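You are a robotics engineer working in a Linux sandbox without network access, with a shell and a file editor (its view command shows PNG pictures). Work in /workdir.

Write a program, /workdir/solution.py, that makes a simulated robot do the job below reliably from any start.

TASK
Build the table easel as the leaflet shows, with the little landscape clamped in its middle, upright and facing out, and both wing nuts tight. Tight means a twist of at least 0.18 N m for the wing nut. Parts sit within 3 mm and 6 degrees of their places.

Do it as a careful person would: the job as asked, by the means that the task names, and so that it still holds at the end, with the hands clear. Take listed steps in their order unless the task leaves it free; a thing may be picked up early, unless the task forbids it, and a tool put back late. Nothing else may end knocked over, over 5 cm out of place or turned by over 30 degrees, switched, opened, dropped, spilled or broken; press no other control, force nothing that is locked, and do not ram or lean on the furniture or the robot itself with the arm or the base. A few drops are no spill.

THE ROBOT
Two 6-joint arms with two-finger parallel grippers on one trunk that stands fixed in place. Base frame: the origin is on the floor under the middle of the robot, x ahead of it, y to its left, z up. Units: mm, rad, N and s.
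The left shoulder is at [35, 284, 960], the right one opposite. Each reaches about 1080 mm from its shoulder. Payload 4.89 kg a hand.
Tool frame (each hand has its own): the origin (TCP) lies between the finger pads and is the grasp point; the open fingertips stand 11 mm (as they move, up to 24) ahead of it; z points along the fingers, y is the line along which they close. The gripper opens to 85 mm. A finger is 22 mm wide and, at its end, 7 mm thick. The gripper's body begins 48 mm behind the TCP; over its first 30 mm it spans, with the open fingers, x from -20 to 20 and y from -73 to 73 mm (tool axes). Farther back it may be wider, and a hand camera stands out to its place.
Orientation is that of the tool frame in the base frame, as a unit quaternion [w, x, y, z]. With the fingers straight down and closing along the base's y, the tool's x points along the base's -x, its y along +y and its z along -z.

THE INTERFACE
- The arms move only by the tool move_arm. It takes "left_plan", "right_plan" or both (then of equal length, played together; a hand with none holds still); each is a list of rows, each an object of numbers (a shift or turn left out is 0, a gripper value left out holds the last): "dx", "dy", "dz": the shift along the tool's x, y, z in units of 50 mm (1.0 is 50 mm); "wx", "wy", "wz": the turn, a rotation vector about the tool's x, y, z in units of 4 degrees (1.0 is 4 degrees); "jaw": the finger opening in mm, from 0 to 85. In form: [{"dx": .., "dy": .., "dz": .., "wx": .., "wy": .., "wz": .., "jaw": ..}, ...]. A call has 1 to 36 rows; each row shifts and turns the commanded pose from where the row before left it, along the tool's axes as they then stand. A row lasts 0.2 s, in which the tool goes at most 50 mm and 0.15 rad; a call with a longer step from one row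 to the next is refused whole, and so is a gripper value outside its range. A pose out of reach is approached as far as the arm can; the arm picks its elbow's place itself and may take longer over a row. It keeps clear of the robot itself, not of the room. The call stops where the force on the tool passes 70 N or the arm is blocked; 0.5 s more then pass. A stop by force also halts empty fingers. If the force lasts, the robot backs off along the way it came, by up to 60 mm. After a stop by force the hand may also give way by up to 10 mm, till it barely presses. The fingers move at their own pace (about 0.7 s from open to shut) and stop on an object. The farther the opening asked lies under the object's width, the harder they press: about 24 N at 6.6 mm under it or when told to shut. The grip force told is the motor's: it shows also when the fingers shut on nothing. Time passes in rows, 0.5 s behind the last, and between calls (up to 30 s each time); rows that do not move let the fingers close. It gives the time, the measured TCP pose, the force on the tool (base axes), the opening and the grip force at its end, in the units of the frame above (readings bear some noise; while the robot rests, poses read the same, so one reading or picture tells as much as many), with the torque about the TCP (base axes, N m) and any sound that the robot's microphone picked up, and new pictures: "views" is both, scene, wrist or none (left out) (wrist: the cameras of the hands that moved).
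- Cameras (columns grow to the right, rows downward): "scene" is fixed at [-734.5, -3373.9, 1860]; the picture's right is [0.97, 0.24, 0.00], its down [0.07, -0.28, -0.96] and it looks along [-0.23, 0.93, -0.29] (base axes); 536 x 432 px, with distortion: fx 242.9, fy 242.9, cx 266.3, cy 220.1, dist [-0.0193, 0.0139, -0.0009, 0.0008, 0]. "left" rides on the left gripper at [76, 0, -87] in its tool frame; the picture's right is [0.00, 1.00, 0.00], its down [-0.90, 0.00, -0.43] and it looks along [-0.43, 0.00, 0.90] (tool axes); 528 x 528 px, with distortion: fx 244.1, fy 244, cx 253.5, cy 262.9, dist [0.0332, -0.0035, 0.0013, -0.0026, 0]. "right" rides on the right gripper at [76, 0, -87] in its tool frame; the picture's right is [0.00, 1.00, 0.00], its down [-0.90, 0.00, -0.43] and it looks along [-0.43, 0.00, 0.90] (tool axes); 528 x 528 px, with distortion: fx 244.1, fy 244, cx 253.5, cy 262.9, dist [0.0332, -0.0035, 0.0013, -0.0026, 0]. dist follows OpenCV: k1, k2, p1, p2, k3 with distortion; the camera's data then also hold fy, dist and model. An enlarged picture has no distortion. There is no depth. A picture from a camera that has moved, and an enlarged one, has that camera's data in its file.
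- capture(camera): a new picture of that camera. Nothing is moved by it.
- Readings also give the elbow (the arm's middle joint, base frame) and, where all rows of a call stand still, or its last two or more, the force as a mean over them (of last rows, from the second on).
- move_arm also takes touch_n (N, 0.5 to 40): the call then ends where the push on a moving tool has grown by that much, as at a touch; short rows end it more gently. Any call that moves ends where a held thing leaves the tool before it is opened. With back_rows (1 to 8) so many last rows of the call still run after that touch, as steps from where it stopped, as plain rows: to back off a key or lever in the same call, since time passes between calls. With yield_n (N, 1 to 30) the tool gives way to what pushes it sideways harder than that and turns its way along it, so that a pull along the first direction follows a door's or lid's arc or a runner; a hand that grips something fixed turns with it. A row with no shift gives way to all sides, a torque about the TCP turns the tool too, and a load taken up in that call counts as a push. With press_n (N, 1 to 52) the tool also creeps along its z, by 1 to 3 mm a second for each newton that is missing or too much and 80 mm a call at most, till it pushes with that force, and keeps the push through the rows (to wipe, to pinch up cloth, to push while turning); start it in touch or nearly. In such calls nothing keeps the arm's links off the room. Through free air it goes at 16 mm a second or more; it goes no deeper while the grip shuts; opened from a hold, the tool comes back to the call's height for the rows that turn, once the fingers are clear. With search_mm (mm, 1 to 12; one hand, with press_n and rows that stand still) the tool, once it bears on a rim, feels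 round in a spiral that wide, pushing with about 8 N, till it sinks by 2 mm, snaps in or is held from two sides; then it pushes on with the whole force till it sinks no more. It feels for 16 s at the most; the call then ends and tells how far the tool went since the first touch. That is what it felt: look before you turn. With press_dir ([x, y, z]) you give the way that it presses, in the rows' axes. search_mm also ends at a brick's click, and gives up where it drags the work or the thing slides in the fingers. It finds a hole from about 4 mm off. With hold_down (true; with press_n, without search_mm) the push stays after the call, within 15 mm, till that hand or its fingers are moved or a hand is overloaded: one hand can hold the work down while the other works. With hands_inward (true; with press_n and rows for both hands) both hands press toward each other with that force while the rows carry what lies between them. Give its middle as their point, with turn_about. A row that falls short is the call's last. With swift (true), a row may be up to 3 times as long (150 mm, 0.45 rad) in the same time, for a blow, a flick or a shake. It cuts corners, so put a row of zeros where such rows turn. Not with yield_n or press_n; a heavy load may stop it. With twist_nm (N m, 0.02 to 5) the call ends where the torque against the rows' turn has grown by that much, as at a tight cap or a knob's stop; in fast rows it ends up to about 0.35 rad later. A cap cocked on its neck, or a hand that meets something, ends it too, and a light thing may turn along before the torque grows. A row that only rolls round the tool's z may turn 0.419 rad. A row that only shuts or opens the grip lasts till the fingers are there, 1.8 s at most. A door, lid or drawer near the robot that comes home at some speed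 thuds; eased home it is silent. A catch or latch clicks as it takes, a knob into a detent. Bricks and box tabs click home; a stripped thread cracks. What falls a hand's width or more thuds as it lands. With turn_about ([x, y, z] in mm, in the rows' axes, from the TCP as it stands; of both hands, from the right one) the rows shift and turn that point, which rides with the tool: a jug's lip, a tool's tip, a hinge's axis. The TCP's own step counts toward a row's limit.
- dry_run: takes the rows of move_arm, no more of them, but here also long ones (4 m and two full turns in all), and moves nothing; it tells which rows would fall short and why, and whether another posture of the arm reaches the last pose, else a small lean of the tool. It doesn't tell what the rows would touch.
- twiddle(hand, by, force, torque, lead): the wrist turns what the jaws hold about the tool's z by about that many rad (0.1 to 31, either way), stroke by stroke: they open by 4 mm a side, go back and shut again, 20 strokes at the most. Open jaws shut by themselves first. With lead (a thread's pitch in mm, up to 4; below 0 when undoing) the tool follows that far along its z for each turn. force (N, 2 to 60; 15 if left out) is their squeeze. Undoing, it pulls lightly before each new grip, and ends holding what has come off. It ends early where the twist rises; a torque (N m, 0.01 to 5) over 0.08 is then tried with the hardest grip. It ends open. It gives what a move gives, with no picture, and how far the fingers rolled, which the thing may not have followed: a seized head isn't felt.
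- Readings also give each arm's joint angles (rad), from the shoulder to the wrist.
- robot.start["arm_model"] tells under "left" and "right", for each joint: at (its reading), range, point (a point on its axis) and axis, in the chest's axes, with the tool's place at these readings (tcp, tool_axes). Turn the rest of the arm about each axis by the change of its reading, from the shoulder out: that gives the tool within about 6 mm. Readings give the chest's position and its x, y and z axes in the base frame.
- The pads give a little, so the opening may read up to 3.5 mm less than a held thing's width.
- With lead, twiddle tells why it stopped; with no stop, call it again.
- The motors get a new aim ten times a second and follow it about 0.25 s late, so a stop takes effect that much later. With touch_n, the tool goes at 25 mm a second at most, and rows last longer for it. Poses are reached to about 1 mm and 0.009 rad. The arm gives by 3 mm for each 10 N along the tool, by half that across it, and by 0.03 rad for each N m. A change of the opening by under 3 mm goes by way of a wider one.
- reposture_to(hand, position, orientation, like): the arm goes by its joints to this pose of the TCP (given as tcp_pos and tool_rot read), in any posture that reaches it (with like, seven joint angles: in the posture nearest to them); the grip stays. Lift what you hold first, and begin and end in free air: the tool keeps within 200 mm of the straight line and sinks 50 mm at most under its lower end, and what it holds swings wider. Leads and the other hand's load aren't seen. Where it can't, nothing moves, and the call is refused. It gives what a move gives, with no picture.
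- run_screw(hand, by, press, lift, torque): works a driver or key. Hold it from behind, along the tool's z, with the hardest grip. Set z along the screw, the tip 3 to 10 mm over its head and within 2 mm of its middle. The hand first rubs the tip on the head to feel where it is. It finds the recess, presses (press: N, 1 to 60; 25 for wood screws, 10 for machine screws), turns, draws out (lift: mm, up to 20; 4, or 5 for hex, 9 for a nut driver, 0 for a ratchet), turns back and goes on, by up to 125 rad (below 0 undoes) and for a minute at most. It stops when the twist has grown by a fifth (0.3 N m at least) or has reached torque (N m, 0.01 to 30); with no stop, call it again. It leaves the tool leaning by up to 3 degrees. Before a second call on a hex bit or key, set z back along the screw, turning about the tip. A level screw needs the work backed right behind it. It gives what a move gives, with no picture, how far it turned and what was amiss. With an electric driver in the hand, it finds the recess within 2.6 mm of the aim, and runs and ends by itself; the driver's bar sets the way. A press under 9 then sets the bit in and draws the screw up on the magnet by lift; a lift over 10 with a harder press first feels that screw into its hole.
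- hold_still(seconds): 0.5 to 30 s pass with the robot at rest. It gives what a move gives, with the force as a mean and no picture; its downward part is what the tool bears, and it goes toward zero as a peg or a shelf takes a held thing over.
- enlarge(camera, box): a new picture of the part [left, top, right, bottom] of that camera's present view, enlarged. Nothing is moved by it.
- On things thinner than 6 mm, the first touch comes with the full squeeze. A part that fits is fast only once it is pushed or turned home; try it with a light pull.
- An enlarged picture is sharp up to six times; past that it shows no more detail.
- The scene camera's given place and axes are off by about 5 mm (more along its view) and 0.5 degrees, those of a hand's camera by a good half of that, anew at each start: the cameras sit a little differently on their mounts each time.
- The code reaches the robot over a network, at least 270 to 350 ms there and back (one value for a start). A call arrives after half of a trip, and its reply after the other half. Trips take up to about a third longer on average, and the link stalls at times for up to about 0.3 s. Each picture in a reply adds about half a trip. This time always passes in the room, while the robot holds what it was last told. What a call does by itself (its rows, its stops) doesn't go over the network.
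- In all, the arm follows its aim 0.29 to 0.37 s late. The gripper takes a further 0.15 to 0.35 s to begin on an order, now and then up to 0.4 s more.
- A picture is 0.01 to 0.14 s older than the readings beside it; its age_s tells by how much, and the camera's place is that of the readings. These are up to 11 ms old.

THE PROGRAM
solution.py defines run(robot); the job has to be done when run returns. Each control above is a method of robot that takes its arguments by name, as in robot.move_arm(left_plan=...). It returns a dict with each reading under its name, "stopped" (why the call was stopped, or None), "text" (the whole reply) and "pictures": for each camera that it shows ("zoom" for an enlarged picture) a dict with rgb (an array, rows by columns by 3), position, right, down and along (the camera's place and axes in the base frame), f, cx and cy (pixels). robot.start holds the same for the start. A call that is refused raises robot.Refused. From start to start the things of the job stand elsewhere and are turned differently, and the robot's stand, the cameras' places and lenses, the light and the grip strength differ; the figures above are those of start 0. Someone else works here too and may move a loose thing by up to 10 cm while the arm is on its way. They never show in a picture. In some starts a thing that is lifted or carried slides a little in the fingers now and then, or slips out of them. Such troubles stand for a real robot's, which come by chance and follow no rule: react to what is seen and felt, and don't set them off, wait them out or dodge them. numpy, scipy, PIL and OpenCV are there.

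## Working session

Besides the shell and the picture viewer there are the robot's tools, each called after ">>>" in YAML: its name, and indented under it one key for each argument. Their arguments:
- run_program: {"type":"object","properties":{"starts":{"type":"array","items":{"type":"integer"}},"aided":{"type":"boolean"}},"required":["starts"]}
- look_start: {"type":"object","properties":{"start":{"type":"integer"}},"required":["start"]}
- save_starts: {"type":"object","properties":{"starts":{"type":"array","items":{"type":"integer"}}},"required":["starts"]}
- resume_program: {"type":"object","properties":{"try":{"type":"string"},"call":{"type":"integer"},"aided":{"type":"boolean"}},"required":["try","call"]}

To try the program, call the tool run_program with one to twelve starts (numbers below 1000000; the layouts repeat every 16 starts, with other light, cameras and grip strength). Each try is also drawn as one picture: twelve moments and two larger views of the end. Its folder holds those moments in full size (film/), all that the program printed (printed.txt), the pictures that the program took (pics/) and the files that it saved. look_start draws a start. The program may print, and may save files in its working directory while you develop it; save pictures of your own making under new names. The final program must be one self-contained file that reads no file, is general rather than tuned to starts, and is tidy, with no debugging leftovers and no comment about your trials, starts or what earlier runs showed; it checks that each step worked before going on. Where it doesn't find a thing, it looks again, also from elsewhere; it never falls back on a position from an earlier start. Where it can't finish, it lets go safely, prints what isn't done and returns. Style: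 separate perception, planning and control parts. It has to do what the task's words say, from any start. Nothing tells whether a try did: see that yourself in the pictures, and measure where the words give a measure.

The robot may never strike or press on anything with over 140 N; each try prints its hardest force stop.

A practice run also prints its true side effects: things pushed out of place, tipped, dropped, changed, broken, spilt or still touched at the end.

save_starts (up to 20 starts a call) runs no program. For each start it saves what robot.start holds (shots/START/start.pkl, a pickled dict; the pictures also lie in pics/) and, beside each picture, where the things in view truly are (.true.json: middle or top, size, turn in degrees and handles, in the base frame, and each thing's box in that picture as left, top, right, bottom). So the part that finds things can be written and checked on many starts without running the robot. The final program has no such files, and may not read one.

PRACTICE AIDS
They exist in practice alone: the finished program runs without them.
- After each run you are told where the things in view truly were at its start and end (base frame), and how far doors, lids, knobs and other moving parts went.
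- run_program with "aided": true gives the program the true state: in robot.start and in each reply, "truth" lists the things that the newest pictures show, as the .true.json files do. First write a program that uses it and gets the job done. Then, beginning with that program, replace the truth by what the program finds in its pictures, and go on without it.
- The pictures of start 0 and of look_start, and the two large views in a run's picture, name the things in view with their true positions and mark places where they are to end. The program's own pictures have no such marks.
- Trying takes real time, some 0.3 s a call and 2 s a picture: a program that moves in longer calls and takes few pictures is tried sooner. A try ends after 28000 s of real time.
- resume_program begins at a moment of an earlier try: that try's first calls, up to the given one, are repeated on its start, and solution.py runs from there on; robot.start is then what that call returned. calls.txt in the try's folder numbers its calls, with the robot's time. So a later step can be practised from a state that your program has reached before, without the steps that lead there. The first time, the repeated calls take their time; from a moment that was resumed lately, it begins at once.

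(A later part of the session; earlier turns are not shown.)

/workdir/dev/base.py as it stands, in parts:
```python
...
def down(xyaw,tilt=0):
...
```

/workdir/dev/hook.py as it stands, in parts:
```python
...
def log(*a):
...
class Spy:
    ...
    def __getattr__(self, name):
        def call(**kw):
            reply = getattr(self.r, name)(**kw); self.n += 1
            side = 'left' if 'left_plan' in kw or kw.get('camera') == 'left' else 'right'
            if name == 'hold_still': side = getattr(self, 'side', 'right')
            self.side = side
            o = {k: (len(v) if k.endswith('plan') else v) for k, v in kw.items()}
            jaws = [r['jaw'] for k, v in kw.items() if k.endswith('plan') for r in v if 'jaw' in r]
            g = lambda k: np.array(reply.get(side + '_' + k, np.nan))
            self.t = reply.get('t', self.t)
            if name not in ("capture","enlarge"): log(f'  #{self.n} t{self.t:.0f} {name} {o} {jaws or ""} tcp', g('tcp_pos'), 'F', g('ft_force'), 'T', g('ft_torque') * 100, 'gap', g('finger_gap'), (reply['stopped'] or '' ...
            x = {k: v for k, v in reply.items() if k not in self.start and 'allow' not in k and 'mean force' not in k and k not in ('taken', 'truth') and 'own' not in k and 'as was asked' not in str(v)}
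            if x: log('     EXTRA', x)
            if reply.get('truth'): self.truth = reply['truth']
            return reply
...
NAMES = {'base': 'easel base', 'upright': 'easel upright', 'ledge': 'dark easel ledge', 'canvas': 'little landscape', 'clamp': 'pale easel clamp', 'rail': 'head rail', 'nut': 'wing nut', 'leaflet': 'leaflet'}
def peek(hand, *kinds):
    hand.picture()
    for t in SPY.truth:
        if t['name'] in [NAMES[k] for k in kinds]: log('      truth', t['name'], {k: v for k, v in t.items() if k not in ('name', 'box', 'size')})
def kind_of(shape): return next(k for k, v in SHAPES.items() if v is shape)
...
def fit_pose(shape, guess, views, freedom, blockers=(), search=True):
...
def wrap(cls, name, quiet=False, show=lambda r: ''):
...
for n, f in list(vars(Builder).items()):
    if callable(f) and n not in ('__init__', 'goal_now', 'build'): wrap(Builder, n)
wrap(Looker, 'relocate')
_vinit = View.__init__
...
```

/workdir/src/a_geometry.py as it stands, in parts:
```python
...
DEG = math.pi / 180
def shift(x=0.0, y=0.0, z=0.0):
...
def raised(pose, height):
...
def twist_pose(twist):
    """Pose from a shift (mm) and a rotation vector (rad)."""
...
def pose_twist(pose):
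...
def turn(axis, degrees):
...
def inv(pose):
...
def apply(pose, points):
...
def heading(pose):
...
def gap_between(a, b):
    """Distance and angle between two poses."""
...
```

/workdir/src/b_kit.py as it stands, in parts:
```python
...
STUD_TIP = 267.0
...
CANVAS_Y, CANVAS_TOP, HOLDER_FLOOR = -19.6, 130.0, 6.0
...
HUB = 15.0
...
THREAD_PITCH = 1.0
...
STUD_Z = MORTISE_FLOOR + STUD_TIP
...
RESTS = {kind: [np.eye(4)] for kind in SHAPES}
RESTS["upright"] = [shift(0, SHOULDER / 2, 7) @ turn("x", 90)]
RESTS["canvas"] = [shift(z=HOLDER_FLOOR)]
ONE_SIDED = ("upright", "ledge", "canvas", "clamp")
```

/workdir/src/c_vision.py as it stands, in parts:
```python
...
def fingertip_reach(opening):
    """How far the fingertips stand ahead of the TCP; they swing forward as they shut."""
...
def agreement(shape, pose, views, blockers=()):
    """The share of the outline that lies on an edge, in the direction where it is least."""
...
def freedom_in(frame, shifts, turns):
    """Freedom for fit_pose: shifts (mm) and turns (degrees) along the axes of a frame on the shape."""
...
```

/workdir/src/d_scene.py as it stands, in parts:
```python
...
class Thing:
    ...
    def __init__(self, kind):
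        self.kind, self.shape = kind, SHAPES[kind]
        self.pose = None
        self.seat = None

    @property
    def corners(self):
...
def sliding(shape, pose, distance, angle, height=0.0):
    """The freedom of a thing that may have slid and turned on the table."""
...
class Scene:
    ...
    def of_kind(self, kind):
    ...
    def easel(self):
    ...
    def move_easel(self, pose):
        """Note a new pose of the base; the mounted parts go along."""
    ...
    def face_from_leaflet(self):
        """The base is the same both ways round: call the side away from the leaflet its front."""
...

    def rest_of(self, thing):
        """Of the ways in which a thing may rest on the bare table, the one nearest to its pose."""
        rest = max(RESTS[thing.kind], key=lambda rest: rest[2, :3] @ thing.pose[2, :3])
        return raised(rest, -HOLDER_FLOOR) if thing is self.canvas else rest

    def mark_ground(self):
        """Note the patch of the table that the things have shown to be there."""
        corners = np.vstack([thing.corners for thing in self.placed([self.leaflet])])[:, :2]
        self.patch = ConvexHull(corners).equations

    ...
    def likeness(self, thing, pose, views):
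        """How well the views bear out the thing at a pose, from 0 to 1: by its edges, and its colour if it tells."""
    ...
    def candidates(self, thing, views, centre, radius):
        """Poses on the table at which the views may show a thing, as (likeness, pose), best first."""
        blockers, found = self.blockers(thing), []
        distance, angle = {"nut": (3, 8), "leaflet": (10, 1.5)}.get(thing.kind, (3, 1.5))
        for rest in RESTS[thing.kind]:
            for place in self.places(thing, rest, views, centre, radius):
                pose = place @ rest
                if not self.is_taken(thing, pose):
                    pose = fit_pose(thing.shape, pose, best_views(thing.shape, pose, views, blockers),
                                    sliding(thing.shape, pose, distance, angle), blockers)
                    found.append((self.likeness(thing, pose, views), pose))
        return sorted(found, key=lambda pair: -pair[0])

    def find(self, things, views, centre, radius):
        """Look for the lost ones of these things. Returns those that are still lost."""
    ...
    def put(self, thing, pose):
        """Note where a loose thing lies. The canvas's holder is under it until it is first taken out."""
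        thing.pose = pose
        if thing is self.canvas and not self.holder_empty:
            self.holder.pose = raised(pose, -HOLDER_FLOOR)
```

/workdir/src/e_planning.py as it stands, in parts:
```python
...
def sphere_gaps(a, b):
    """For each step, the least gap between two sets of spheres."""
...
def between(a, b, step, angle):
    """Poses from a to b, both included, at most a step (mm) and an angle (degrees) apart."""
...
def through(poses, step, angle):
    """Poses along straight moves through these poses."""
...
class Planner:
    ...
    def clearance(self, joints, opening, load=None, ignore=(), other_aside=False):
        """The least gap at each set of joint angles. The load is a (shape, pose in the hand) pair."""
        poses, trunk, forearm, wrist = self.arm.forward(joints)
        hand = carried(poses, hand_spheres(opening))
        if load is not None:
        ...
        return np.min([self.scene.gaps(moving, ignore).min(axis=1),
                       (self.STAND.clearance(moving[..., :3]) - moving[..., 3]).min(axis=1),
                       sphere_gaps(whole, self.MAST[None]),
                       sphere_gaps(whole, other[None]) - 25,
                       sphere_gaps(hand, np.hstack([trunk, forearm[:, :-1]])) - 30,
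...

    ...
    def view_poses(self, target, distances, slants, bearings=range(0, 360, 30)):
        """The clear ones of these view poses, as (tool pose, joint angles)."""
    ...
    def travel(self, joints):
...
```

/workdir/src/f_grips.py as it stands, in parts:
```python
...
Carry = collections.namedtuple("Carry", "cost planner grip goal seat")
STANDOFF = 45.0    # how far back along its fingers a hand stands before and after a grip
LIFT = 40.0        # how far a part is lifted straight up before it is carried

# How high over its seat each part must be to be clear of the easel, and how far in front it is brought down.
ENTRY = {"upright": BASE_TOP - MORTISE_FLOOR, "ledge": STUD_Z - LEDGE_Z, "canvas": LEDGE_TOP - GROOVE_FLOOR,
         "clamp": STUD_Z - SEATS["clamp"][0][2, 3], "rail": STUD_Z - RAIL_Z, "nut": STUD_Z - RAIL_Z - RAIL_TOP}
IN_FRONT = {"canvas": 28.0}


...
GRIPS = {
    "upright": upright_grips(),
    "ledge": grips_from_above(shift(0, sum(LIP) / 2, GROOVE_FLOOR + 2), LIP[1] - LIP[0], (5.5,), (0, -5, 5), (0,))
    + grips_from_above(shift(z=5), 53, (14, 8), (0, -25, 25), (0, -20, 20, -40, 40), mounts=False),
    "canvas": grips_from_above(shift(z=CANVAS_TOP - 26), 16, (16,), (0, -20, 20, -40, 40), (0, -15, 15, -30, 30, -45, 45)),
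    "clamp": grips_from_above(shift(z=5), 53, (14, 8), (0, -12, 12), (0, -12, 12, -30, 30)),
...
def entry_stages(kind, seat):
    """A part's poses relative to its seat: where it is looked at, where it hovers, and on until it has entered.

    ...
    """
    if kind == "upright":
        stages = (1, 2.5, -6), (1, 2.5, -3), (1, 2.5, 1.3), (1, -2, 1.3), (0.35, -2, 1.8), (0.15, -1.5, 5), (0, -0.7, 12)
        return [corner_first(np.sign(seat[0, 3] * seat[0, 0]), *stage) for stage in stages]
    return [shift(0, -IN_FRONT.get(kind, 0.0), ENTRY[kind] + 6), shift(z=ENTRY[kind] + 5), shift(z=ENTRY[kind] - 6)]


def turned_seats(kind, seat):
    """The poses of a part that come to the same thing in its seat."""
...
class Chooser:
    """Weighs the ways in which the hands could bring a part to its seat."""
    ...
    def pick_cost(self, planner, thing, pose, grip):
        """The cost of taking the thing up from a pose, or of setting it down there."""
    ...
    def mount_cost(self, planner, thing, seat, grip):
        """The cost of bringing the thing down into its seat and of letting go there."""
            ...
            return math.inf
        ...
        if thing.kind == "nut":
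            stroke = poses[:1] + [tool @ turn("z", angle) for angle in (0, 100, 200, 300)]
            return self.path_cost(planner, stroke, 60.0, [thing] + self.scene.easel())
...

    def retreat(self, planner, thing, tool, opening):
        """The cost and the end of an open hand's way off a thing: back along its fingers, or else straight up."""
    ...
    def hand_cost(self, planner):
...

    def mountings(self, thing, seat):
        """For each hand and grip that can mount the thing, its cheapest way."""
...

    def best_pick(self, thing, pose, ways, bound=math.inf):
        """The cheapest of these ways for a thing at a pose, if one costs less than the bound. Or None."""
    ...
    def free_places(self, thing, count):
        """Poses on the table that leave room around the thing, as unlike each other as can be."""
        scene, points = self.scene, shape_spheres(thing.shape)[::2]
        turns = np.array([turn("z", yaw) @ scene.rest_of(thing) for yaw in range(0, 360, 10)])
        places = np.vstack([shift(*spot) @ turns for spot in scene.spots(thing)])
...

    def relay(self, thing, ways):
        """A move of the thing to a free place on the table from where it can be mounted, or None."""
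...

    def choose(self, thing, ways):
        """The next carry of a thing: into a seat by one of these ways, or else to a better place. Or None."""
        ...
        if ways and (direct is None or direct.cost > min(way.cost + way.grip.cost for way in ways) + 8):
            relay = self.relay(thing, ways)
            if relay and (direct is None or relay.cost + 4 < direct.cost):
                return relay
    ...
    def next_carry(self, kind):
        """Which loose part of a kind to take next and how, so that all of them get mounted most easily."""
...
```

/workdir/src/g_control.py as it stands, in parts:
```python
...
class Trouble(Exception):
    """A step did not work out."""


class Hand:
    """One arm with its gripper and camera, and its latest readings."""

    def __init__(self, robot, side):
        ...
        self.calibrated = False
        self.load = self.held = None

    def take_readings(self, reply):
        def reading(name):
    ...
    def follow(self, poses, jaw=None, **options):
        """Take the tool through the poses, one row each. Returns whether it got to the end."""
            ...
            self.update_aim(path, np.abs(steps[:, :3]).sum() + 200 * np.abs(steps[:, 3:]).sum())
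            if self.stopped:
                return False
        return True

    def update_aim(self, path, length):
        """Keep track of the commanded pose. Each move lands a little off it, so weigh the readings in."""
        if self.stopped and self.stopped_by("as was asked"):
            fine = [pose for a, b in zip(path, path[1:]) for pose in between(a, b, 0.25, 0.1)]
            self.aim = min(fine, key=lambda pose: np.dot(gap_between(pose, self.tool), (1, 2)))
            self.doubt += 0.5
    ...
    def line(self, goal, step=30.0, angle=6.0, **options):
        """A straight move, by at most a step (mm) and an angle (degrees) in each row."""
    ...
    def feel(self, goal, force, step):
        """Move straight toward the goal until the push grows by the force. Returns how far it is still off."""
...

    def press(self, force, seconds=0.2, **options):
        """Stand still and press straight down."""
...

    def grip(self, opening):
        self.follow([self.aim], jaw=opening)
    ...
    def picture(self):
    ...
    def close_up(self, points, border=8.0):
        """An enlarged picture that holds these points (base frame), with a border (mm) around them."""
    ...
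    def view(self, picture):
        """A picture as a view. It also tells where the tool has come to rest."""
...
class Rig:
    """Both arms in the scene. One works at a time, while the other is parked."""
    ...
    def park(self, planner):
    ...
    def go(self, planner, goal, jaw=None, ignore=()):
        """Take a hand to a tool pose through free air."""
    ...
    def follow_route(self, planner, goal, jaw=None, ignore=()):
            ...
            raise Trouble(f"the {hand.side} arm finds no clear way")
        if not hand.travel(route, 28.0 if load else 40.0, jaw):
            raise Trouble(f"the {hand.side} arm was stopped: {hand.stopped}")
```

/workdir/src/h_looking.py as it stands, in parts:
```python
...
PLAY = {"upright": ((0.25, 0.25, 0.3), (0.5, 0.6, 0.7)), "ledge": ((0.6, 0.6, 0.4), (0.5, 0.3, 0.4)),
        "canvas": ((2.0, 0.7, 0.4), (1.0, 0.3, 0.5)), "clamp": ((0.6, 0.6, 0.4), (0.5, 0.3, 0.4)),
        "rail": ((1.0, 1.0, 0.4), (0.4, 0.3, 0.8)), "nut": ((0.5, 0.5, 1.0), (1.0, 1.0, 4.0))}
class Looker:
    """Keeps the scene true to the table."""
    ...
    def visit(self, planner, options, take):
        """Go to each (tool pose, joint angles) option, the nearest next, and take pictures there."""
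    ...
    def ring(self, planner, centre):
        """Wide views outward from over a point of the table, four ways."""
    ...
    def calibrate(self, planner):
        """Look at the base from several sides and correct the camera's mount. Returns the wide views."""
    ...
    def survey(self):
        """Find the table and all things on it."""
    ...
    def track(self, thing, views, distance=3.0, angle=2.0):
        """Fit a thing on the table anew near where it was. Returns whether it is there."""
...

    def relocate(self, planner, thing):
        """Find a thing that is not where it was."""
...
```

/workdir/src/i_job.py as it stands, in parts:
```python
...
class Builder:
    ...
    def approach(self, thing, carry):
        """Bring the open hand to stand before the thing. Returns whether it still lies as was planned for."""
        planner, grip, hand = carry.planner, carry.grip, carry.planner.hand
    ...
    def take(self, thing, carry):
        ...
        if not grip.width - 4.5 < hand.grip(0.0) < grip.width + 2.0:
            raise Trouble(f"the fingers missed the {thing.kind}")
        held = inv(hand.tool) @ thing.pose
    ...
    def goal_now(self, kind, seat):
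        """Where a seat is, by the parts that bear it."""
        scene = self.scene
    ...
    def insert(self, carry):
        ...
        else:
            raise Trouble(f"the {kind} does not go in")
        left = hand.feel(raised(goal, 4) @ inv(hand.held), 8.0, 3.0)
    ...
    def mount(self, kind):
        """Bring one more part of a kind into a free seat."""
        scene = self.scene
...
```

View /workdir/pics/t.png

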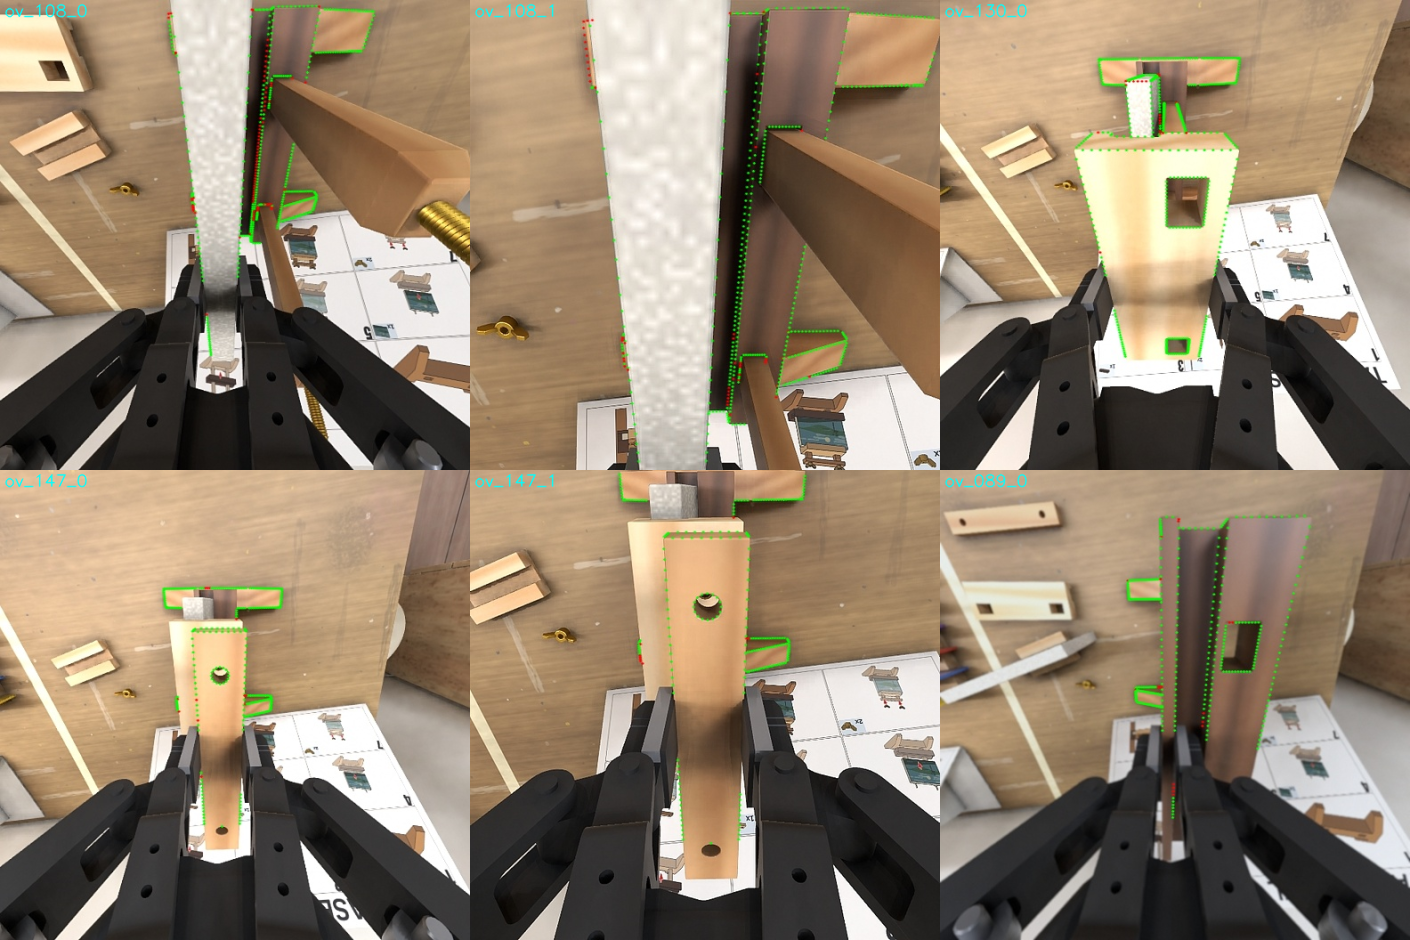

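```bash
cd /workdir && python3 - <<'EOF'
import json,glob
for s in range(16):
    T={}
    for c in ['left','right','scene']:
        for t in json.load(open(f'/workdir/shots/{s}/pics/000_{c}.true.json'))['things']: T[(t['name'],tuple(t['centre']))]=t
    print(s,[(t['name'].split()[-1],t['tilt']) for t in T.values() if t['name'] in('little landscape','pale easel clamp','dark easel ledge','wing nut','head rail')],end='; ')
EOF
python3 - <<'EOF'
s=open('/workdir/src/e_planning.py').read()
s=s.replace("- moving[..., 3]).min(axis=1),\n","- moving[..., 3]).min(axis=1) - 6,\n").replace("sphere_gaps(whole, other[None]) - 25","sphere_gaps(whole, other[None]) - 35")
open('/workdir/src/e_planning.py','w').write(s)

s=open('/workdir/src/d_scene.py').read()
s=s.replace('''        self.pose = None
        self.seat = None
''','''        self.pose = None
        self.seat = None
        self.rest = RESTS[kind][0]
''')
old=s[s.index("    def rest_of("):s.index("    def mark_ground(")]
s=s.replace(old,'')
s=s.replace('''        thing.pose = pose
        if thing is self.canvas and not self.holder_empty:
            self.holder.pose = raised(pose, -HOLDER_FLOOR)
''','''        thing.pose = pose
        thing.rest = max(RESTS[thing.kind], key=lambda rest: rest[2, :3] @ pose[2, :3])
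        if thing is self.canvas and not self.holder_empty:
            self.holder.pose = raised(pose, -HOLDER_FLOOR)
''')
s=s.replace('''        for rest in RESTS[thing.kind]:
            for place in''','''        in_holder = thing is self.canvas and not self.holder_empty
        for rest in [shift(z=HOLDER_FLOOR)] if in_holder else RESTS[thing.kind]:
            for place in''')
open('/workdir/src/d_scene.py','w').write(s)
s=open('/workdir/src/b_kit.py').read()
s=s.replace('RESTS["canvas"] = [shift(z=HOLDER_FLOOR)]\n','')
open('/workdir/src/b_kit.py','w').write(s)

s=open('/workdir/src/f_grips.py').read()
s=s.replace("scene.rest_of(thing)","thing.rest")
s=s.replace('''# How high over its seat each part must be to be clear of the easel, and how far in front it is brought down.
''','''# How high over its seat each part must be to be clear of the easel, and from where it leaves that in view.
''').replace('''IN_FRONT = {"canvas": 28.0}
''','''VIEWPOINT = {"ledge": (0, 0, 14), "canvas": (0, -28, 12), "clamp": (0, 0, 14), "rail": (0, -24, 14), "nut": (0, 0, 26)}
STROKE = 300       # degrees through which a hand must be free to roll over a nut
''')
s=s.replace("stages = (1, 2.5, -6),","stages = (1, 2.5, -14),")
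s=s.replace("[shift(0, -IN_FRONT.get(kind, 0.0), ENTRY[kind] + 6), shift(z=ENTRY[kind] + 5)","[raised(shift(*VIEWPOINT[kind]), ENTRY[kind]), shift(z=ENTRY[kind] + 5)")
s=s.replace("for angle in (0, 100, 200, 300)]","for angle in np.linspace(0, STROKE, 4)]")
old=s[s.index("    def mountings("):s.index("    def best_pick(")]
new='''    def mountings(self, thing, seat, holds=None):
        """For each (planner, grip) pair that can mount the thing, its cheapest way."""
        ways = []
        for planner, grip in holds or itertools.product(self.planners, GRIPS[thing.kind]):
            cost, turned = min(((self.mount_cost(planner, thing, turned, grip), turned)
                                for turned in turned_seats(thing.kind, seat)), key=first)
            if cost < math.inf:
                ways.append(Carry(cost + self.hand_cost(planner), planner, grip, None, turned))
        return ways

'''
s=s.replace(old,new)
old=s[s.index("    def relay("):s.index("    def choose(")]
new='''    def relay(self, thing, ways, picks):
        """A move of the thing, by one of the picks, to a free place from where it can be mounted. Or None."""
        drops = [pick._replace(cost=pick.cost - pick.grip.cost) for pick in picks]
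        best = None
        for place in self.free_places(thing, 70) if picks else ():
            onward = self.best_pick(thing, place, ways, best.cost - picks[0].cost if best else math.inf)
            way = onward and self.best_pick(thing, place, drops, best.cost - onward.cost if best else math.inf)
            if way:
                best = way._replace(cost=way.cost + onward.cost, goal=place)
        return best

    def picks(self, thing):
        """The cheapest few ways to take a thing up."""
        picks = [Carry(self.pick_cost(planner, thing, thing.pose, grip) + self.hand_cost(planner), planner, grip, None, None)
                 for planner, grip in itertools.product(self.planners, GRIPS[thing.kind])]
        return sorted((pick for pick in picks if pick.cost < math.inf), key=first)[:8]

'''
s=s.replace(old,new).replace("relay = self.relay(thing, ways)\n","relay = self.relay(thing, ways, self.picks(thing))\n")
s+='''
    def onward(self, planner, grip, may_mount):
        """Where to take the thing that a hand holds by this grip: into a seat, or else onto the table. Or None."""
        thing = planner.hand.load
        seats = self.scene.open_seats(thing.kind)
        ways = [way for seat in seats if may_mount for way in self.mountings(thing, seat, [(planner, grip)])]
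        if ways:
            return min(ways, key=first)
        ways = [way for seat in seats for way in self.mountings(thing, seat)]
        relay = self.relay(thing, ways, [Carry(0.0, planner, grip, None, None)])
        drops = (Carry(self.pick_cost(planner, thing, place, grip), planner, grip, place, None)
                 for place in self.free_places(thing, 150))
        return relay or next((drop for drop in drops if drop.cost < math.inf), None)
'''
open('/workdir/src/f_grips.py','w').write(s)

s=open('/workdir/src/g_control.py').read()
s=s.replace('''            if self.stopped:
                return False
        return True
''','''            if self.load and abs(self.opening - self.hold) > 4.0:
                raise Slipped(f"the {self.load.kind} slipped")
            if self.stopped:
                return False
        return True
''')
s=s.replace('''    """A step did not work out."""
''','''    """A step did not work out."""


class Slipped(Trouble):
    """A part is no longer held as it was gripped."""
''')
s=s.replace('''        self.load = self.held = None

    def take_readings''','''        self.load = self.held = self.hold = None    # the part in the hand, its pose there, and the opening on it

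    def take_readings''')
s=s.replace('''        """Keep track of the commanded pose. Each move lands a little off it, so weigh the readings in."""
''','''        """Keep track of the commanded pose. Each move lands a little off it, so weigh the readings in."""
        if not self.stopped and gap_between(path[-1], self.tool)[0] > 7 + 0.4 * np.linalg.norm(self.force):
            self.stopped = "it fell short"
''')
old=s[s.index("    def press("):s.index("    def grip(")]
s=s.replace(old,'')
s=s.replace("28.0 if load else 40.0","28.0 if load else 36.0")
open('/workdir/src/g_control.py','w').write(s)

s=open('/workdir/src/h_looking.py').read()
old=s[s.index("    def relocate("):]
new='''    def look_over(self, planner, centre, count):
        """Wide views of a point of the table, from a few places as unlike as the arm can reach."""
        options = planner.view_poses(centre, (340, 430, 520), (10, 30, 45))
        chosen = sorted(options, key=lambda option: planner.travel(option[1]))[:1]

        def novelty(option):
            eye = (option[0] @ planner.hand.mount.camera)[:3, 3]
            apart = min(np.linalg.norm(eye - (other @ planner.hand.mount.camera)[:3, 3]) for other, _ in chosen)
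            return min(apart, 220) - 0.4 * np.linalg.norm(eye - centre) - 30 * planner.travel(option[1])

        while len(chosen) < min(count, len(options)):
            chosen.append(max(options, key=novelty))
        return self.visit(planner, chosen, planner.hand.picture)

    def relocate(self, planner, thing, near):
        """Find a thing that is not where it was: near that point first, then all over the table."""
        scene, centre = self.scene, np.r_[near[:2], self.scene.table]
        thing.pose = None
        views = self.look_over(planner, centre, 2)
        if self.is_seated(thing, views) or not scene.find([thing], views, centre, 240):
            return
        views += self.look_over(planner, scene.base.middle, 3) + self.ring(planner, scene.base.middle)
        if not self.is_seated(thing, views) and scene.find([thing], views, scene.base.middle, 560):
            raise Trouble(f"the {thing.kind} is lost")

    def is_seated(self, thing, views):
        """Whether a lost part has dropped into its seat; if so, that is noted."""
        scene = self.scene
        for seat in scene.open_seats(thing.kind) if thing.kind != "nut" else ():
            pose = fit_pose(thing.shape, scene.base.pose @ seat, views, freedom_in(np.eye(4), (1.5,) * 3, (1,) * 3),
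                            scene.blockers())
            if scene.likeness(thing, pose, views) > scene.LIKE:
                thing.pose, thing.seat = pose, seat
                return True
        return False

    def relocate_easel(self, planner):
        """Find the base, which is not where it was."""
        scene, base = self.scene, self.scene.base
        views = self.look_over(planner, base.middle, 3)
        parts = scene.easel()
        poses = [part.pose for part in parts]
        for part in parts:
            part.pose = None
        found = scene.candidates(base, views, poses[0][:3, 3], 240)
        for part, pose in zip(parts, poses):
            part.pose = pose
        if not found or found[0][0] < 0.4:
            raise Trouble("the base is lost")
        scene.move_easel(max((found[0][1], found[0][1] @ turn("z", 180)), key=lambda pose: pose[:3, 0] @ poses[0][:3, 0]))

    def fit_load(self, hand, views):
        """Fit the held part anew, from farther off if it has slid. Returns how well it agrees with the views."""
        shape, guess = hand.load.shape, views[-1].tool @ hand.held
        turns = {"ledge": (1.0, 1.5, 0.3), "nut": (0.5, 1.5, 4.0)}.get(hand.load.kind, (0.1, 1.5, 0.1))
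        best, score = guess, -1.0
        for loose in (1.0, 3.0, 7.0):
            freedom = freedom_in(inv(hand.held), (1.5 * loose, 0.7, 1.2 * loose), np.multiply(turns, (1, loose, 1)))
            pose = fit_pose(shape, guess, views, freedom)
            share = agreement(shape, pose, views)
            if share > score + 0.1:
                best, score = pose, share
            if score > 0.8:
                break
        hand.held = inv(views[-1].tool) @ best
        return score

    def fit_easel(self, hand, views, kinds):
        """Fit the base anew, and then the mounted parts of these kinds. Returns how well the easel agrees."""
        scene, base = self.scene, self.scene.base
        load = [(hand.load.shape, hand.tool @ hand.held)] if hand.load else []
        blockers = scene.blockers(base) + load
        pose, score = base.pose, -1.0
        for loose in (1.0, 4.0):
            fitted = fit_pose(base.shape, base.pose, views, sliding(base.shape, base.pose, loose, loose / 2, 0.3), blockers)
            share = agreement(base.shape, fitted, views, blockers)
            if share > score + 0.15:
                pose, score = fitted, share
            if score > 0.7:
                break
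        scene.move_easel(pose)
        for part in scene.easel():
            if part.kind in kinds:
                blockers = scene.blockers(part) + load
                part.pose = fit_pose(part.shape, part.pose, views, freedom_in(np.eye(4), *PLAY[part.kind]), blockers)
                score = max(score, agreement(part.shape, part.pose, views, blockers) - 0.2)
        return score
'''
s=s.replace(old,new)
open('/workdir/src/h_looking.py','w').write(s)
EOF
rm src/i_job.py
cat > src/i_nuts.py <<'EOF'


# ======================================================================================
# Control, part 3: turning a wing nut onto its stud.
# ======================================================================================

class Wrench:
    """A hand that points straight down over a stud and turns the nut on it by the hub."""

    OPEN = 54.0        # mm, for the fingers to pass round the wings
    CLEAR = 4.0        # mm from the fingertips down to the nut's foot
    CAUGHT = 5.5       # mm from the nut's foot down to the rail, once the thread has caught

    def __init__(self, hand, seat):
        self.hand = hand
        self.seat = seat
        self.axis = seat @ inv(hand.held)    # the tool's pose at the start of its roll, were the nut down
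        self.angle = 0.0

    def roll(self, angle, height, step, jaw=None, **options):
        """Roll to an angle, clockwise from above, and to a height over the axis. Returns whether it got there."""
        hand = self.hand
        count = max(1, math.ceil(abs(angle - self.angle) / step))
        offset = pose_twist(inv(raised(self.axis, height) @ turn("z", self.angle)) @ hand.aim)
        poses = [raised(self.axis, height) @ turn("z", self.angle + (angle - self.angle) * k) @ twist_pose(offset * (1 - k))
                 for k in np.linspace(0, 1, count + 1)]
        done = hand.follow(poses if jaw else poses[1:], jaw, **options)
        self.angle = angle if done else angle - (angle - heading(inv(self.axis) @ hand.aim) + 1) % 360 + 1
        return done

    def catch(self):
        """Set the nut on the stud's tip and turn it. Returns whether it then holds against a light pull."""
        hand = self.hand
        slack = hand.rest(1.0)[2]
        hand.feel(raised(self.axis, ENTRY["nut"] - 5), 2.0, 1.0)
        height = hand.tool[2, 3] - self.axis[2, 3]
        self.roll(STROKE, height - 2.0, 15.0)
        peek(hand, "nut")
        self.roll(STROKE, hand.tool[2, 3] - self.axis[2, 3] + 3.0, 15.0)
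        pull = slack - hand.rest(1.0)[2]
        log("   height %.1f pull %.2f" % (height, pull))
        peek(hand, "nut", "rail")
        if pull > 0.8:
            self.roll(STROKE, self.CAUGHT, 15.0)
        return pull > 0.8

    def regrip(self, height):
        hand = self.hand
        self.roll(self.angle - 180, height, 22.5, self.OPEN)
        if not HUB - 3.5 < hand.grip(0.0) < HUB + 8:
            raise Trouble("the nut is not on its stud")

    def twist(self):
        """The torque against the turn, as a mean of some readings."""
        readings = [self.hand.torque[2]]
        for _ in range(2):
            self.hand.rest(0.5)
            readings.append(self.hand.torque[2])
        return np.mean(readings)

    def tighten(self):
        """Run the nut down in half turns, and then draw it tight."""
        hand = self.hand
        self.axis = shift(*self.seat[:3, 3]) @ shift(z=self.CLEAR + fingertip_reach(HUB)) @ shift(*-self.axis[:3, 3]) @ self.axis
        height = self.CAUGHT
        for _ in range(24):
            if self.angle > STROKE - 40:
                self.regrip(height)
            start = self.angle
            done = self.roll(STROKE, max(height - THREAD_PITCH / 2, 0), 20.0 if height > 1.2 else 8.0, twist_nm=0.2)
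            height = max(height - THREAD_PITCH * (self.angle - start) / 360, 0)
            if height < 1.2:
                peek(hand, "nut", "base")
            if not done:
                break
        for _ in range(10):
            if self.angle > STROKE - 5:
                self.regrip(height)
            self.roll(self.angle + 4, height, 2.0)
            twist = self.twist()
            log("   angle %.0f twist %.3f" % (self.angle, twist))
            peek(hand, "nut", "base")
            if twist > 0.36:
                break
EOF
cat > src/j_job.py <<'EOF'


# ======================================================================================
# Control, part 4: the steps of the job.
# ======================================================================================

ORDER = ("upright", "ledge", "canvas", "clamp", "rail", "nut")
BEARS_ON = {"upright": (), "ledge": ("upright",), "canvas": ("ledge",), "clamp": ("upright", "canvas"),
            "rail": ("upright", "clamp"), "nut": ("upright", "rail")}
NUDGES = ((0, 0), (0, 0), (0, -1), (1, 0), (0, 1), (-1, 0))    # mm along the seat's x and y, try after try


class Builder:
    ROUNDS = 12    # carries and setbacks allowed for one part

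    def __init__(self, robot):
        self.rig = Rig(robot)
        self.scene = self.rig.scene
        self.looker = Looker(self.rig)
        self.chooser = Chooser(self.scene, self.rig.planners)

    def approach(self, thing, carry):
        """Bring the open hand to stand before the thing. Returns whether it still lies as was planned for."""
        planner, grip, hand = carry.planner, carry.grip, carry.planner.hand
        self.rig.go(planner, thing.pose @ grip.pose @ shift(z=-STANDOFF), grip.opening)
        if not self.looker.track(thing, [hand.close_up(thing.corners)], 3.0, 8.0 if thing.kind == "nut" else 2.0):
            self.looker.relocate(planner, thing, thing.middle)
            return False
        return self.chooser.pick_cost(planner, thing, thing.pose, grip) < math.inf

    def grasp(self, thing, hand, grip):
        """Close the hand on the thing before which it stands."""
        tool, before = thing.pose @ grip.pose, hand.aim
        hand.line(between(before, tool, 9.0, 180)[1])
        if hand.feel(tool, 5.0, 4.0) > 4.0 or not grip.width - 4.5 < hand.grip(0.0) < grip.width + 2.0:
            hand.grip(grip.opening)
            hand.line(before, 8.0)
            raise Trouble(f"the fingers missed the {thing.kind}")
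        along = (inv(hand.tool) @ thing.pose - inv(grip.pose))[:3, 3]
        hand.load, hand.held, hand.hold = thing, shift(along[0], 0, along[2]) @ inv(grip.pose), hand.opening
        thing.pose = thing.seat = None
        self.scene.holder_empty |= thing is self.scene.canvas

    def release(self, planner, opening):
        """Open the hand and take it off its part."""
        hand, thing = planner.hand, planner.hand.load
        thing.pose = hand.tool @ hand.held
        hand.load = None
        hand.grip(opening)
        hand.line(self.chooser.retreat(planner, thing, hand.aim, opening)[1], 8.0)

    def set_down(self, carry):
        planner, hand = carry.planner, carry.planner.hand
        thing = hand.load
        self.rig.go(planner, raised(carry.goal, LIFT) @ inv(hand.held))
        self.looker.fit_load(hand, [hand.picture()])
        hand.line(raised(carry.goal, 6) @ inv(hand.held), 10.0)
        hand.feel(raised(carry.goal, -5) @ inv(hand.held), 2.5, 1.0)
        self.release(planner, carry.grip.opening)
        self.scene.put(thing, carry.goal)
        if not self.looker.track(thing, [hand.close_up(thing.corners)], 3.0, 8.0 if thing.kind == "nut" else 2.0):
            self.looker.relocate(planner, thing, thing.middle)

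    def goal_now(self, kind, seat):
        """Where a seat is, by the parts that bear it."""
        scene = self.scene
        if kind == "upright":
            return scene.base.pose @ seat
        if kind == "canvas":
            ledge = scene.of_kind("ledge")[0]
            return ledge.pose @ inv(ledge.seat) @ seat
        posts = sorted(scene.of_kind("upright"), key=lambda post: post.seat[0, 3])
        tips = [apply(post.pose, (0, 0, STUD_TIP)) for post in posts]
        across = tips[1] - tips[0]
        if kind == "rail":
            across = scene.of_kind("clamp")[0].pose[:3, 0]
        frame = shift(*np.mean(tips, axis=0)) @ turn("z", math.atan2(across[1], across[0]) / DEG) @ shift(z=-STUD_Z)
        if kind in ("rail", "nut"):
            near = np.argmin([np.linalg.norm(tip - self.spot) for tip in tips])
            frame[:3, 3] += tips[near] - apply(frame, (posts[near].seat[0, 3], 0, STUD_Z))
        return frame @ seat

    def sight(self, planner, seat):
        """Look at the held part and at where it is to go. Returns the pose that it should end in."""
        hand, kind = planner.hand, planner.hand.load.kind
        entry = raised(self.scene.base.pose @ seat, ENTRY[kind])
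        corners = hand.load.shape.corners[hand.load.shape.corners[:, 2] < 31]
        points = np.vstack([apply(hand.tool @ hand.held, corners), apply(entry, corners)])
        views = [hand.picture(), hand.close_up(points, 25.0)]
        self.looker.fit_load(hand, views)
        if self.looker.fit_easel(hand, views, BEARS_ON[kind]) < 0.4:
            self.looker.relocate_easel(planner)
            raise Trouble("the easel was not where it had been")
        self.spot = entry[:3, 3] if kind == "nut" else views[0].eye
        return self.goal_now(kind, seat)

    def enter(self, hand, tools):
        """Feel the held part through these tool poses. Returns whether it went in."""
        step, force = (2.5, 10.0) if hand.load.kind == "upright" else (1.0, 3.0)
        return hand.follow(through(tools, step, 2.0), touch_n=force) and hand.force[2] < 3

    def lower(self, hand, goal):
        """Take a part that has entered down to its seat. Returns whether it got there."""
        for nudge in NUDGES:
            tool = goal @ shift(*nudge) @ inv(hand.held)
            if hand.tool[2, 3] < tool[2, 3] + 7 or hand.feel(raised(tool, 4), 8.0, 3.0) < 2:
                hand.feel(raised(tool, -5), 5.0, 1.0)
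            height = hand.tool[2, 3] - tool[2, 3]
            if height < 2.2:
                return True
            hand.line(raised(tool, height + 3), 3.0)
        return False

    def insert(self, carry):
        """Bring the held part into its seat, or else back to where it is clear of the easel."""
        planner, hand, seat = carry.planner, carry.planner.hand, carry.seat
        thing, kind = hand.load, hand.load.kind
        stages = entry_stages(kind, seat)
        self.rig.go(planner, self.scene.base.pose @ seat @ stages[0] @ inv(hand.held))
        for nudge in NUDGES:
            goal = self.sight(planner, seat)
            tools = [goal @ shift(*nudge) @ stage @ inv(hand.held) for stage in stages]
            hand.line(tools[1], 10.0)
            if kind == "nut":
                wrench = Wrench(hand, goal @ shift(*nudge))
                if wrench.catch():
                    return self.fasten(planner, wrench, seat)
                wrench.roll(STROKE, ENTRY[kind] + 5, 20.0)
                wrench.roll(0, ENTRY[kind] + 5, 20.0)
            elif self.enter(hand, tools[1:]) and self.lower(hand, goal):
                return self.leave(planner, carry.grip, goal, seat)
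            hand.line(raised(hand.aim, max(0.0, (tools[-1] if kind == "upright" else tools[1])[2, 3] - hand.aim[2, 3]) + 3), 6.0)
            hand.line(tools[0], 6.0, 3.0)
        raise Trouble(f"the {kind} does not go in")

    def leave(self, planner, grip, goal, seat):
        """Let go of a part in its seat, and see that it sits there."""
        hand, thing = planner.hand, planner.hand.load
        self.release(planner, grip.opening)
        thing.pose, thing.seat = goal, seat
        self.looker.fit_easel(hand, [hand.picture()], (thing.kind,))
        peek(hand, "base", thing.kind)

    def fasten(self, planner, wrench, seat):
        hand, nut = planner.hand, planner.hand.load
        hand.load = None
        nut.pose, nut.seat = wrench.seat, seat
        wrench.tighten()
        hand.grip(wrench.OPEN)
        hand.line(raised(hand.aim, STANDOFF), 8.0)

    def fetch(self, kind):
        """Take up the next part of a kind. Returns what to do with it, or None if things lie otherwise by now."""
        thing, carry = self.chooser.next_carry(kind)
        if carry is None:
            raise Trouble(f"no hand can get at the {kind}")
        hand = carry.planner.hand
        if not hand.calibrated:
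            self.looker.calibrate(carry.planner)
        if not self.approach(thing, carry):
            return None
        self.grasp(thing, hand, carry.grip)
        self.grip = carry.grip
        hand.line(raised(hand.aim, LIFT), 8.0)
        return carry

    def mount(self, kind):
        """Bring one more part of a kind into a free seat."""
        open_seats, setbacks = len(self.scene.open_seats(kind)), 0
        for _ in range(self.ROUNDS):
            holder = next((planner for planner in self.rig.planners if planner.hand.load), None)
            try:
                if holder:
                    carry = self.chooser.onward(holder, self.grip._replace(pose=inv(holder.hand.held)), setbacks % 2)
                else:
                    carry = self.fetch(kind)
                if carry and carry.seat is None:
                    self.set_down(carry)
                elif carry:
                    self.insert(carry)
            except Slipped as trouble:
                log("TROUBLE", trouble)
                planner = next(planner for planner in self.rig.planners if planner.hand.load)
                thing, planner.hand.load = planner.hand.load, None
                peek(planner.hand, thing.kind)
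                self.looker.relocate(planner, thing, planner.hand.tool[:3, 3])
            except Trouble as trouble:
                log("TROUBLE", trouble)
                setbacks += 1
                if setbacks > 2:
                    raise
            if len(self.scene.open_seats(kind)) < open_seats:
                return
        raise Trouble(f"the {kind} could not be mounted")

    def build(self):
        self.looker.survey()
        self.scene.face_from_leaflet()
        for kind in ORDER:
            while self.scene.open_seats(kind):
                self.mount(kind)
        for planner in self.rig.planners:
            self.rig.park(planner)


def run(robot):
    Builder(robot).build()
EOF
python3 - <<'EOF'
s=open('/workdir/dev/hook.py').read()
s=s.replace("""if t['name'] in [NAMES[k] for k in kinds]: log('      truth', t['name'], {k: v for k, v in t.items() if k not in ('name', 'box', 'size')})""","""if t['name'] in [NAMES[k] for k in kinds] and (t['name'] != 'wing nut' or np.linalg.norm(t['centre'] - hand.tool[:3, 3]) < 60): log('      truth', t['name'].split()[-1], t['centre'], 'yaw', t['yaw'], 'tilt', t['tilt'], 'foot', t['foot_top_z'][0])""")
s=s.replace("""and 'own' not in k and 'as was asked' not in str(v)}""","""and 'as was asked' not in str(v) and 'amount asked' not in str(v) and k != 'heard'}""")
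s=s.replace("""'TOUCH'), '""","""'TOUCH').replace('the torque grew by the amount asked; the commanded pose is now the measured one','TWIST'), '""")
s=s.replace("wrap(Looker, 'relocate')","wrap(Looker, 'relocate'); wrap(Looker, 'relocate_easel')").replace("'goal_now', 'build'","'goal_now', 'build', 'fetch', 'leave'")
open('/workdir/dev/hook.py','w').write(s)
EOF
./mk.sh '{"keep":1}'
```

```text
0 [('ledge', 0), ('landscape', 0), ('clamp', 0), ('rail', 0), ('nut', 0), ('nut', 0)]; 1 [('ledge', 0), ('landscape', 0), ('clamp', 0), ('rail', 0), ('nut', 0), ('nut', 0)]; 2 [('ledge', 0), ('landscape', 0), ('clamp', 0), ('rail', 0), ('nut', 0), ('nut', 0)]; 3 [('ledge', 0), ('landscape', 0), ('clamp', 0), ('rail', 0), ('nut', 0), ('nut', 0)]; 4 [('ledge', 0), ('landscape', 0), ('clamp', 0), ('rail', 0), ('nut', 0), ('nut', 0)]; 5 [('ledge', 0), ('landscape', 0), ('clamp', 0), ('rail', 0), ('nut', 0), ('nut', 0)]; 6 [('ledge', 0), ('landscape', 0), ('clamp', 0), ('rail', 0), ('nut', 0), ('nut', 0)]; 7 [('ledge', 0), ('landscape', 0), ('clamp', 0), ('rail', 0), ('nut', 0), ('nut', 0)]; 8 [('ledge', 0), ('landscape', 0), ('clamp', 0), ('rail', 0), ('nut', 0), ('nut', 0)]; 9 [('ledge', 0), ('landscape', 0), ('clamp', 0), ('rail', 0), ('nut', 0), ('nut', 0)]; 10 [('ledge', 0), ('landscape', 0), ('clamp', 0), ('rail', 0), ('nut', 0), ('nut', 0)]; 11 [('ledge', 0), ('landscape', 0), ('clamp', 0), ('rail', 0), ('nut', 0), ('nut', 0)]; 12 [('ledge', 0), ('landscape', 0), ('clamp', 0), ('rail', 0), ('nut', 0), ('nut', 0)]; 13 [('ledge', 0), ('landscape', 0), ('clamp', 0), ('rail', 0), ('nut', 0), ('nut', 0)]; 14 [('ledge', 0), ('landscape', 0), ('clamp', 0), ('rail', 0), ('nut', 0), ('nut', 0)]; 15 [('ledge', 0), ('landscape', 0), ('clamp', 0), ('rail', 0), ('nut', 0), ('nut', 0)]; 
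```

>>> run_program:
  starts: [0,5,8,11]
  aided: true

```text
start 0: the program ran to its end; ended at 118 s after 36 calls; force stops 0; side effects: none; picture: runs/020_start0/film.png
truly, at the start (base frame, mm): easel base middle [694.0, 40.0, 741.0], turned -40.0 degrees; easel upright middle [537.0, 112.0, 727.0], turned -49.0 degrees; easel upright middle [448.0, 138.0, 727.0], turned -44.0 degrees; dark easel ledge middle [562.0, -71.0, 735.0], turned -30.0 degrees; little landscape middle [897.0, -72.0, 791.0], turned -56.0 degrees; pale easel clamp middle [802.0, -156.0, 732.0], turned -43.0 degrees; head rail middle [703.0, -225.0, 727.0], turned -51.0 degrees; wing nut middle [898.0, -264.0, 729.0], turned 57.0 degrees; wing nut middle [902.0, -197.0, 729.0], turned 46.0 degrees; brass thumb nut middle [829.0, -349.0, 735.0], turned -45.0 degrees; brass thumb nut middle [866.0, -387.0, 735.0], turned -45.0 degrees; leaflet middle [886.0, 231.0, 853.0], turned -47.0 degrees; fittings board middle [885.0, -406.0, 728.0], turned -45.0 degrees; fibre washer middle [903.0, -424.0, 739.0], turned -45.0 degrees; orange oil study middle [965.0, -348.0, 776.0], turned -45.0 degrees; fibre washer middle [938.0, -459.0, 739.0], turned -45.0 degrees
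truly, at the end (base frame, mm): easel base middle [694.0, 40.0, 741.0], turned -40.0 degrees; easel upright middle [537.0, 112.0, 727.0], turned -49.0 degrees; easel upright middle [448.0, 137.0, 727.0], turned -44.0 degrees; dark easel ledge middle [562.0, -71.0, 735.0], turned -30.0 degrees; little landscape middle [897.0, -72.0, 791.0], turned -56.0 degrees; pale easel clamp middle [802.0, -156.0, 732.0], turned -43.0 degrees; head rail middle [703.0, -225.0, 727.0], turned -51.0 degrees; wing nut middle [898.0, -264.0, 729.0], turned 57.0 degrees; wing nut middle [902.0, -197.0, 729.0], turned 46.0 degrees
<run_path>.Trouble: the right arm was stopped: stopped in row 1 (right hand): the held thing left the tool; the commanded pose is now the measured one
calls 36 cpu 47 real 189

start 5: the program ran to its end; ended at 536 s after 224 calls; force stops 0; side effects: none; picture: runs/020_start5/film.png
truly, at the start (base frame, mm): easel base middle [696.0, 44.0, 741.0], turned -41.0 degrees; easel upright middle [503.0, 71.0, 727.0], turned -42.0 degrees; easel upright middle [509.0, 207.0, 727.0], turned -40.0 degrees; dark easel ledge middle [573.0, -97.0, 735.0], turned -56.0 degrees; little landscape middle [920.0, -102.0, 791.0], turned -56.0 degrees; pale easel clamp middle [813.0, -145.0, 732.0], turned -50.0 degrees; head rail middle [765.0, -248.0, 727.0], turned -59.0 degrees; wing nut middle [885.0, -262.0, 729.0], turned -13.0 degrees; wing nut middle [751.0, -329.0, 729.0], turned -16.0 degrees; brass thumb nut middle [829.0, -349.0, 735.0], turned -45.0 degrees; leaflet middle [912.0, 263.0, 853.0], turned -47.0 degrees; brass thumb nut middle [866.0, -386.0, 735.0], turned -45.0 degrees; fittings board middle [885.0, -406.0, 728.0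], turned -45.0 degrees; fibre washer middle [903.0, -423.0, 739.0], turned -45.0 degrees
truly, at the end (base frame, mm): easel base middle [696.0, 39.0, 741.0], turned -44.0 degrees; easel upright middle [656.0, 77.0, 860.0], turned -44.0 degrees; easel upright middle [736.0, 0.0, 860.0], turned -44.0 degrees; dark easel ledge middle [690.0, 33.0, 797.0], turned -44.0 degrees; little landscape middle [508.0, -20.0, 785.0], turned -30.0 degrees; pale easel clamp middle [813.0, -145.0, 732.0], turned -50.0 degrees; head rail middle [765.0, -248.0, 727.0], turned -59.0 degrees; wing nut middle [885.0, -262.0, 729.0], turned -13.0 degrees; wing nut middle [751.0, -329.0, 729.0], turned -16.0 degrees
<run_path>.Trouble: the right arm was stopped: stopped in row 1 (right hand): the held thing left the tool; the commanded pose is now the measured one
calls 224 cpu 83 real 791

start 8: the program ran to its end; ended at 882 s after 363 calls; force stops 0; side effects: none; picture: runs/020_start8/film.png
truly, at the start (base frame, mm): easel base middle [524.0, -506.0, 741.0], turned -91.0 degrees; easel upright middle [448.0, -367.0, 727.0], turned -90.0 degrees; easel upright middle [481.0, -297.0, 727.0], turned -99.0 degrees; dark easel ledge middle [325.0, -508.0, 735.0], turned 108.0 degrees; little landscape middle [578.0, -719.0, 791.0], turned -89.0 degrees; pale easel clamp middle [474.0, -724.0, 732.0], turned 87.0 degrees; head rail middle [377.0, -763.0, 727.0], turned -99.0 degrees; wing nut middle [316.0, -820.0, 729.0], turned 18.0 degrees; wing nut middle [302.0, -720.0, 729.0], turned 124.0 degrees; brass thumb nut middle [339.0, -936.0, 735.0], turned -90.0 degrees; brass thumb nut middle [339.0, -883.0, 735.0], turned -90.0 degrees; fibre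 washer middle [339.0, -988.0, 739.0], turned -90.0 degrees; fittings board middle [339.0, -963.0, 728.0], turned -90.0 degrees; fibre washer middle [339.0, -1038.0, 739.0], turned -90.0 degrees; orange oil study middle [436.0, -978.0, 776.0], turned -90.0 degrees; green oil study middle [472.0, -978.0, 776.0], turned -90.0 degrees
truly, at the end (base frame, mm): easel base middle [528.0, -497.0, 741.0], turned -133.0 degrees; easel upright middle [491.0, -537.0, 860.0], turned 48.0 degrees; easel upright middle [565.0, -456.0, 860.0], turned -133.0 degrees; dark easel ledge middle [522.0, -491.0, 797.0], turned -133.0 degrees; little landscape middle [513.0, -483.0, 863.0], turned -132.0 degrees; pale easel clamp middle [520.0, -489.0, 933.0], turned -132.0 degrees; head rail middle [527.0, -496.0, 978.0], turned 46.0 degrees; wing nut middle [564.0, -456.0, 995.0], turned 8.0 degrees; wing nut middle [490.0, -536.0, 995.0], turned -137.0 degrees
calls 363 cpu 86 real 1282

start 11: the program ran to its end; ended at 930 s after 387 calls; force stops 0; side effects: none; picture: runs/020_start11/film.png
truly, at the start (base frame, mm): easel base middle [449.0, -446.0, 741.0], turned -88.0 degrees; easel upright middle [401.0, -296.0, 727.0], turned -89.0 degrees; easel upright middle [460.0, -232.0, 727.0], turned -89.0 degrees; dark easel ledge middle [245.0, -440.0, 735.0], turned -88.0 degrees; little landscape middle [596.0, -621.0, 791.0], turned -80.0 degrees; pale easel clamp middle [458.0, -716.0, 732.0], turned -76.0 degrees; head rail middle [317.0, -714.0, 727.0], turned -104.0 degrees; wing nut middle [319.0, -595.0, 729.0], turned 161.0 degrees; wing nut middle [231.0, -733.0, 729.0], turned 144.0 degrees; fibre washer middle [289.0, -938.0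, 739.0], turned -90.0 degrees; brass thumb nut middle [289.0, -886.0, 735.0], turned -90.0 degrees; orange oil study middle [386.0, -928.0, 776.0], turned -90.0 degrees; fibre washer middle [289.0, -988.0, 739.0], turned -90.0 degrees; brass thumb nut middle [289.0, -833.0, 735.0], turned -90.0 degrees; fittings board middle [289.0, -913.0, 728.0], turned -90.0 degrees; green oil study middle [422.0, -928.0, 776.0], turned -90.0 degrees
truly, at the end (base frame, mm): easel base middle [443.0, -451.0, 741.0], turned -95.0 degrees; easel upright middle [448.0, -396.0, 859.0], turned -95.0 degrees; easel upright middle [438.0, -505.0, 859.0], turned 84.0 degrees; dark easel ledge middle [435.0, -450.0, 797.0], turned -96.0 degrees; little landscape middle [423.0, -449.0, 863.0], turned -96.0 degrees; pale easel clamp middle [433.0, -450.0, 933.0], turned -96.0 degrees; head rail middle [442.0, -451.0, 978.0], turned 84.0 degrees; wing nut middle [438.0, -505.0, 994.0], turned -103.0 degrees; wing nut middle [448.0, -397.0, 994.0], turned 53.0 degrees
calls 387 cpu 102 real 1303
```

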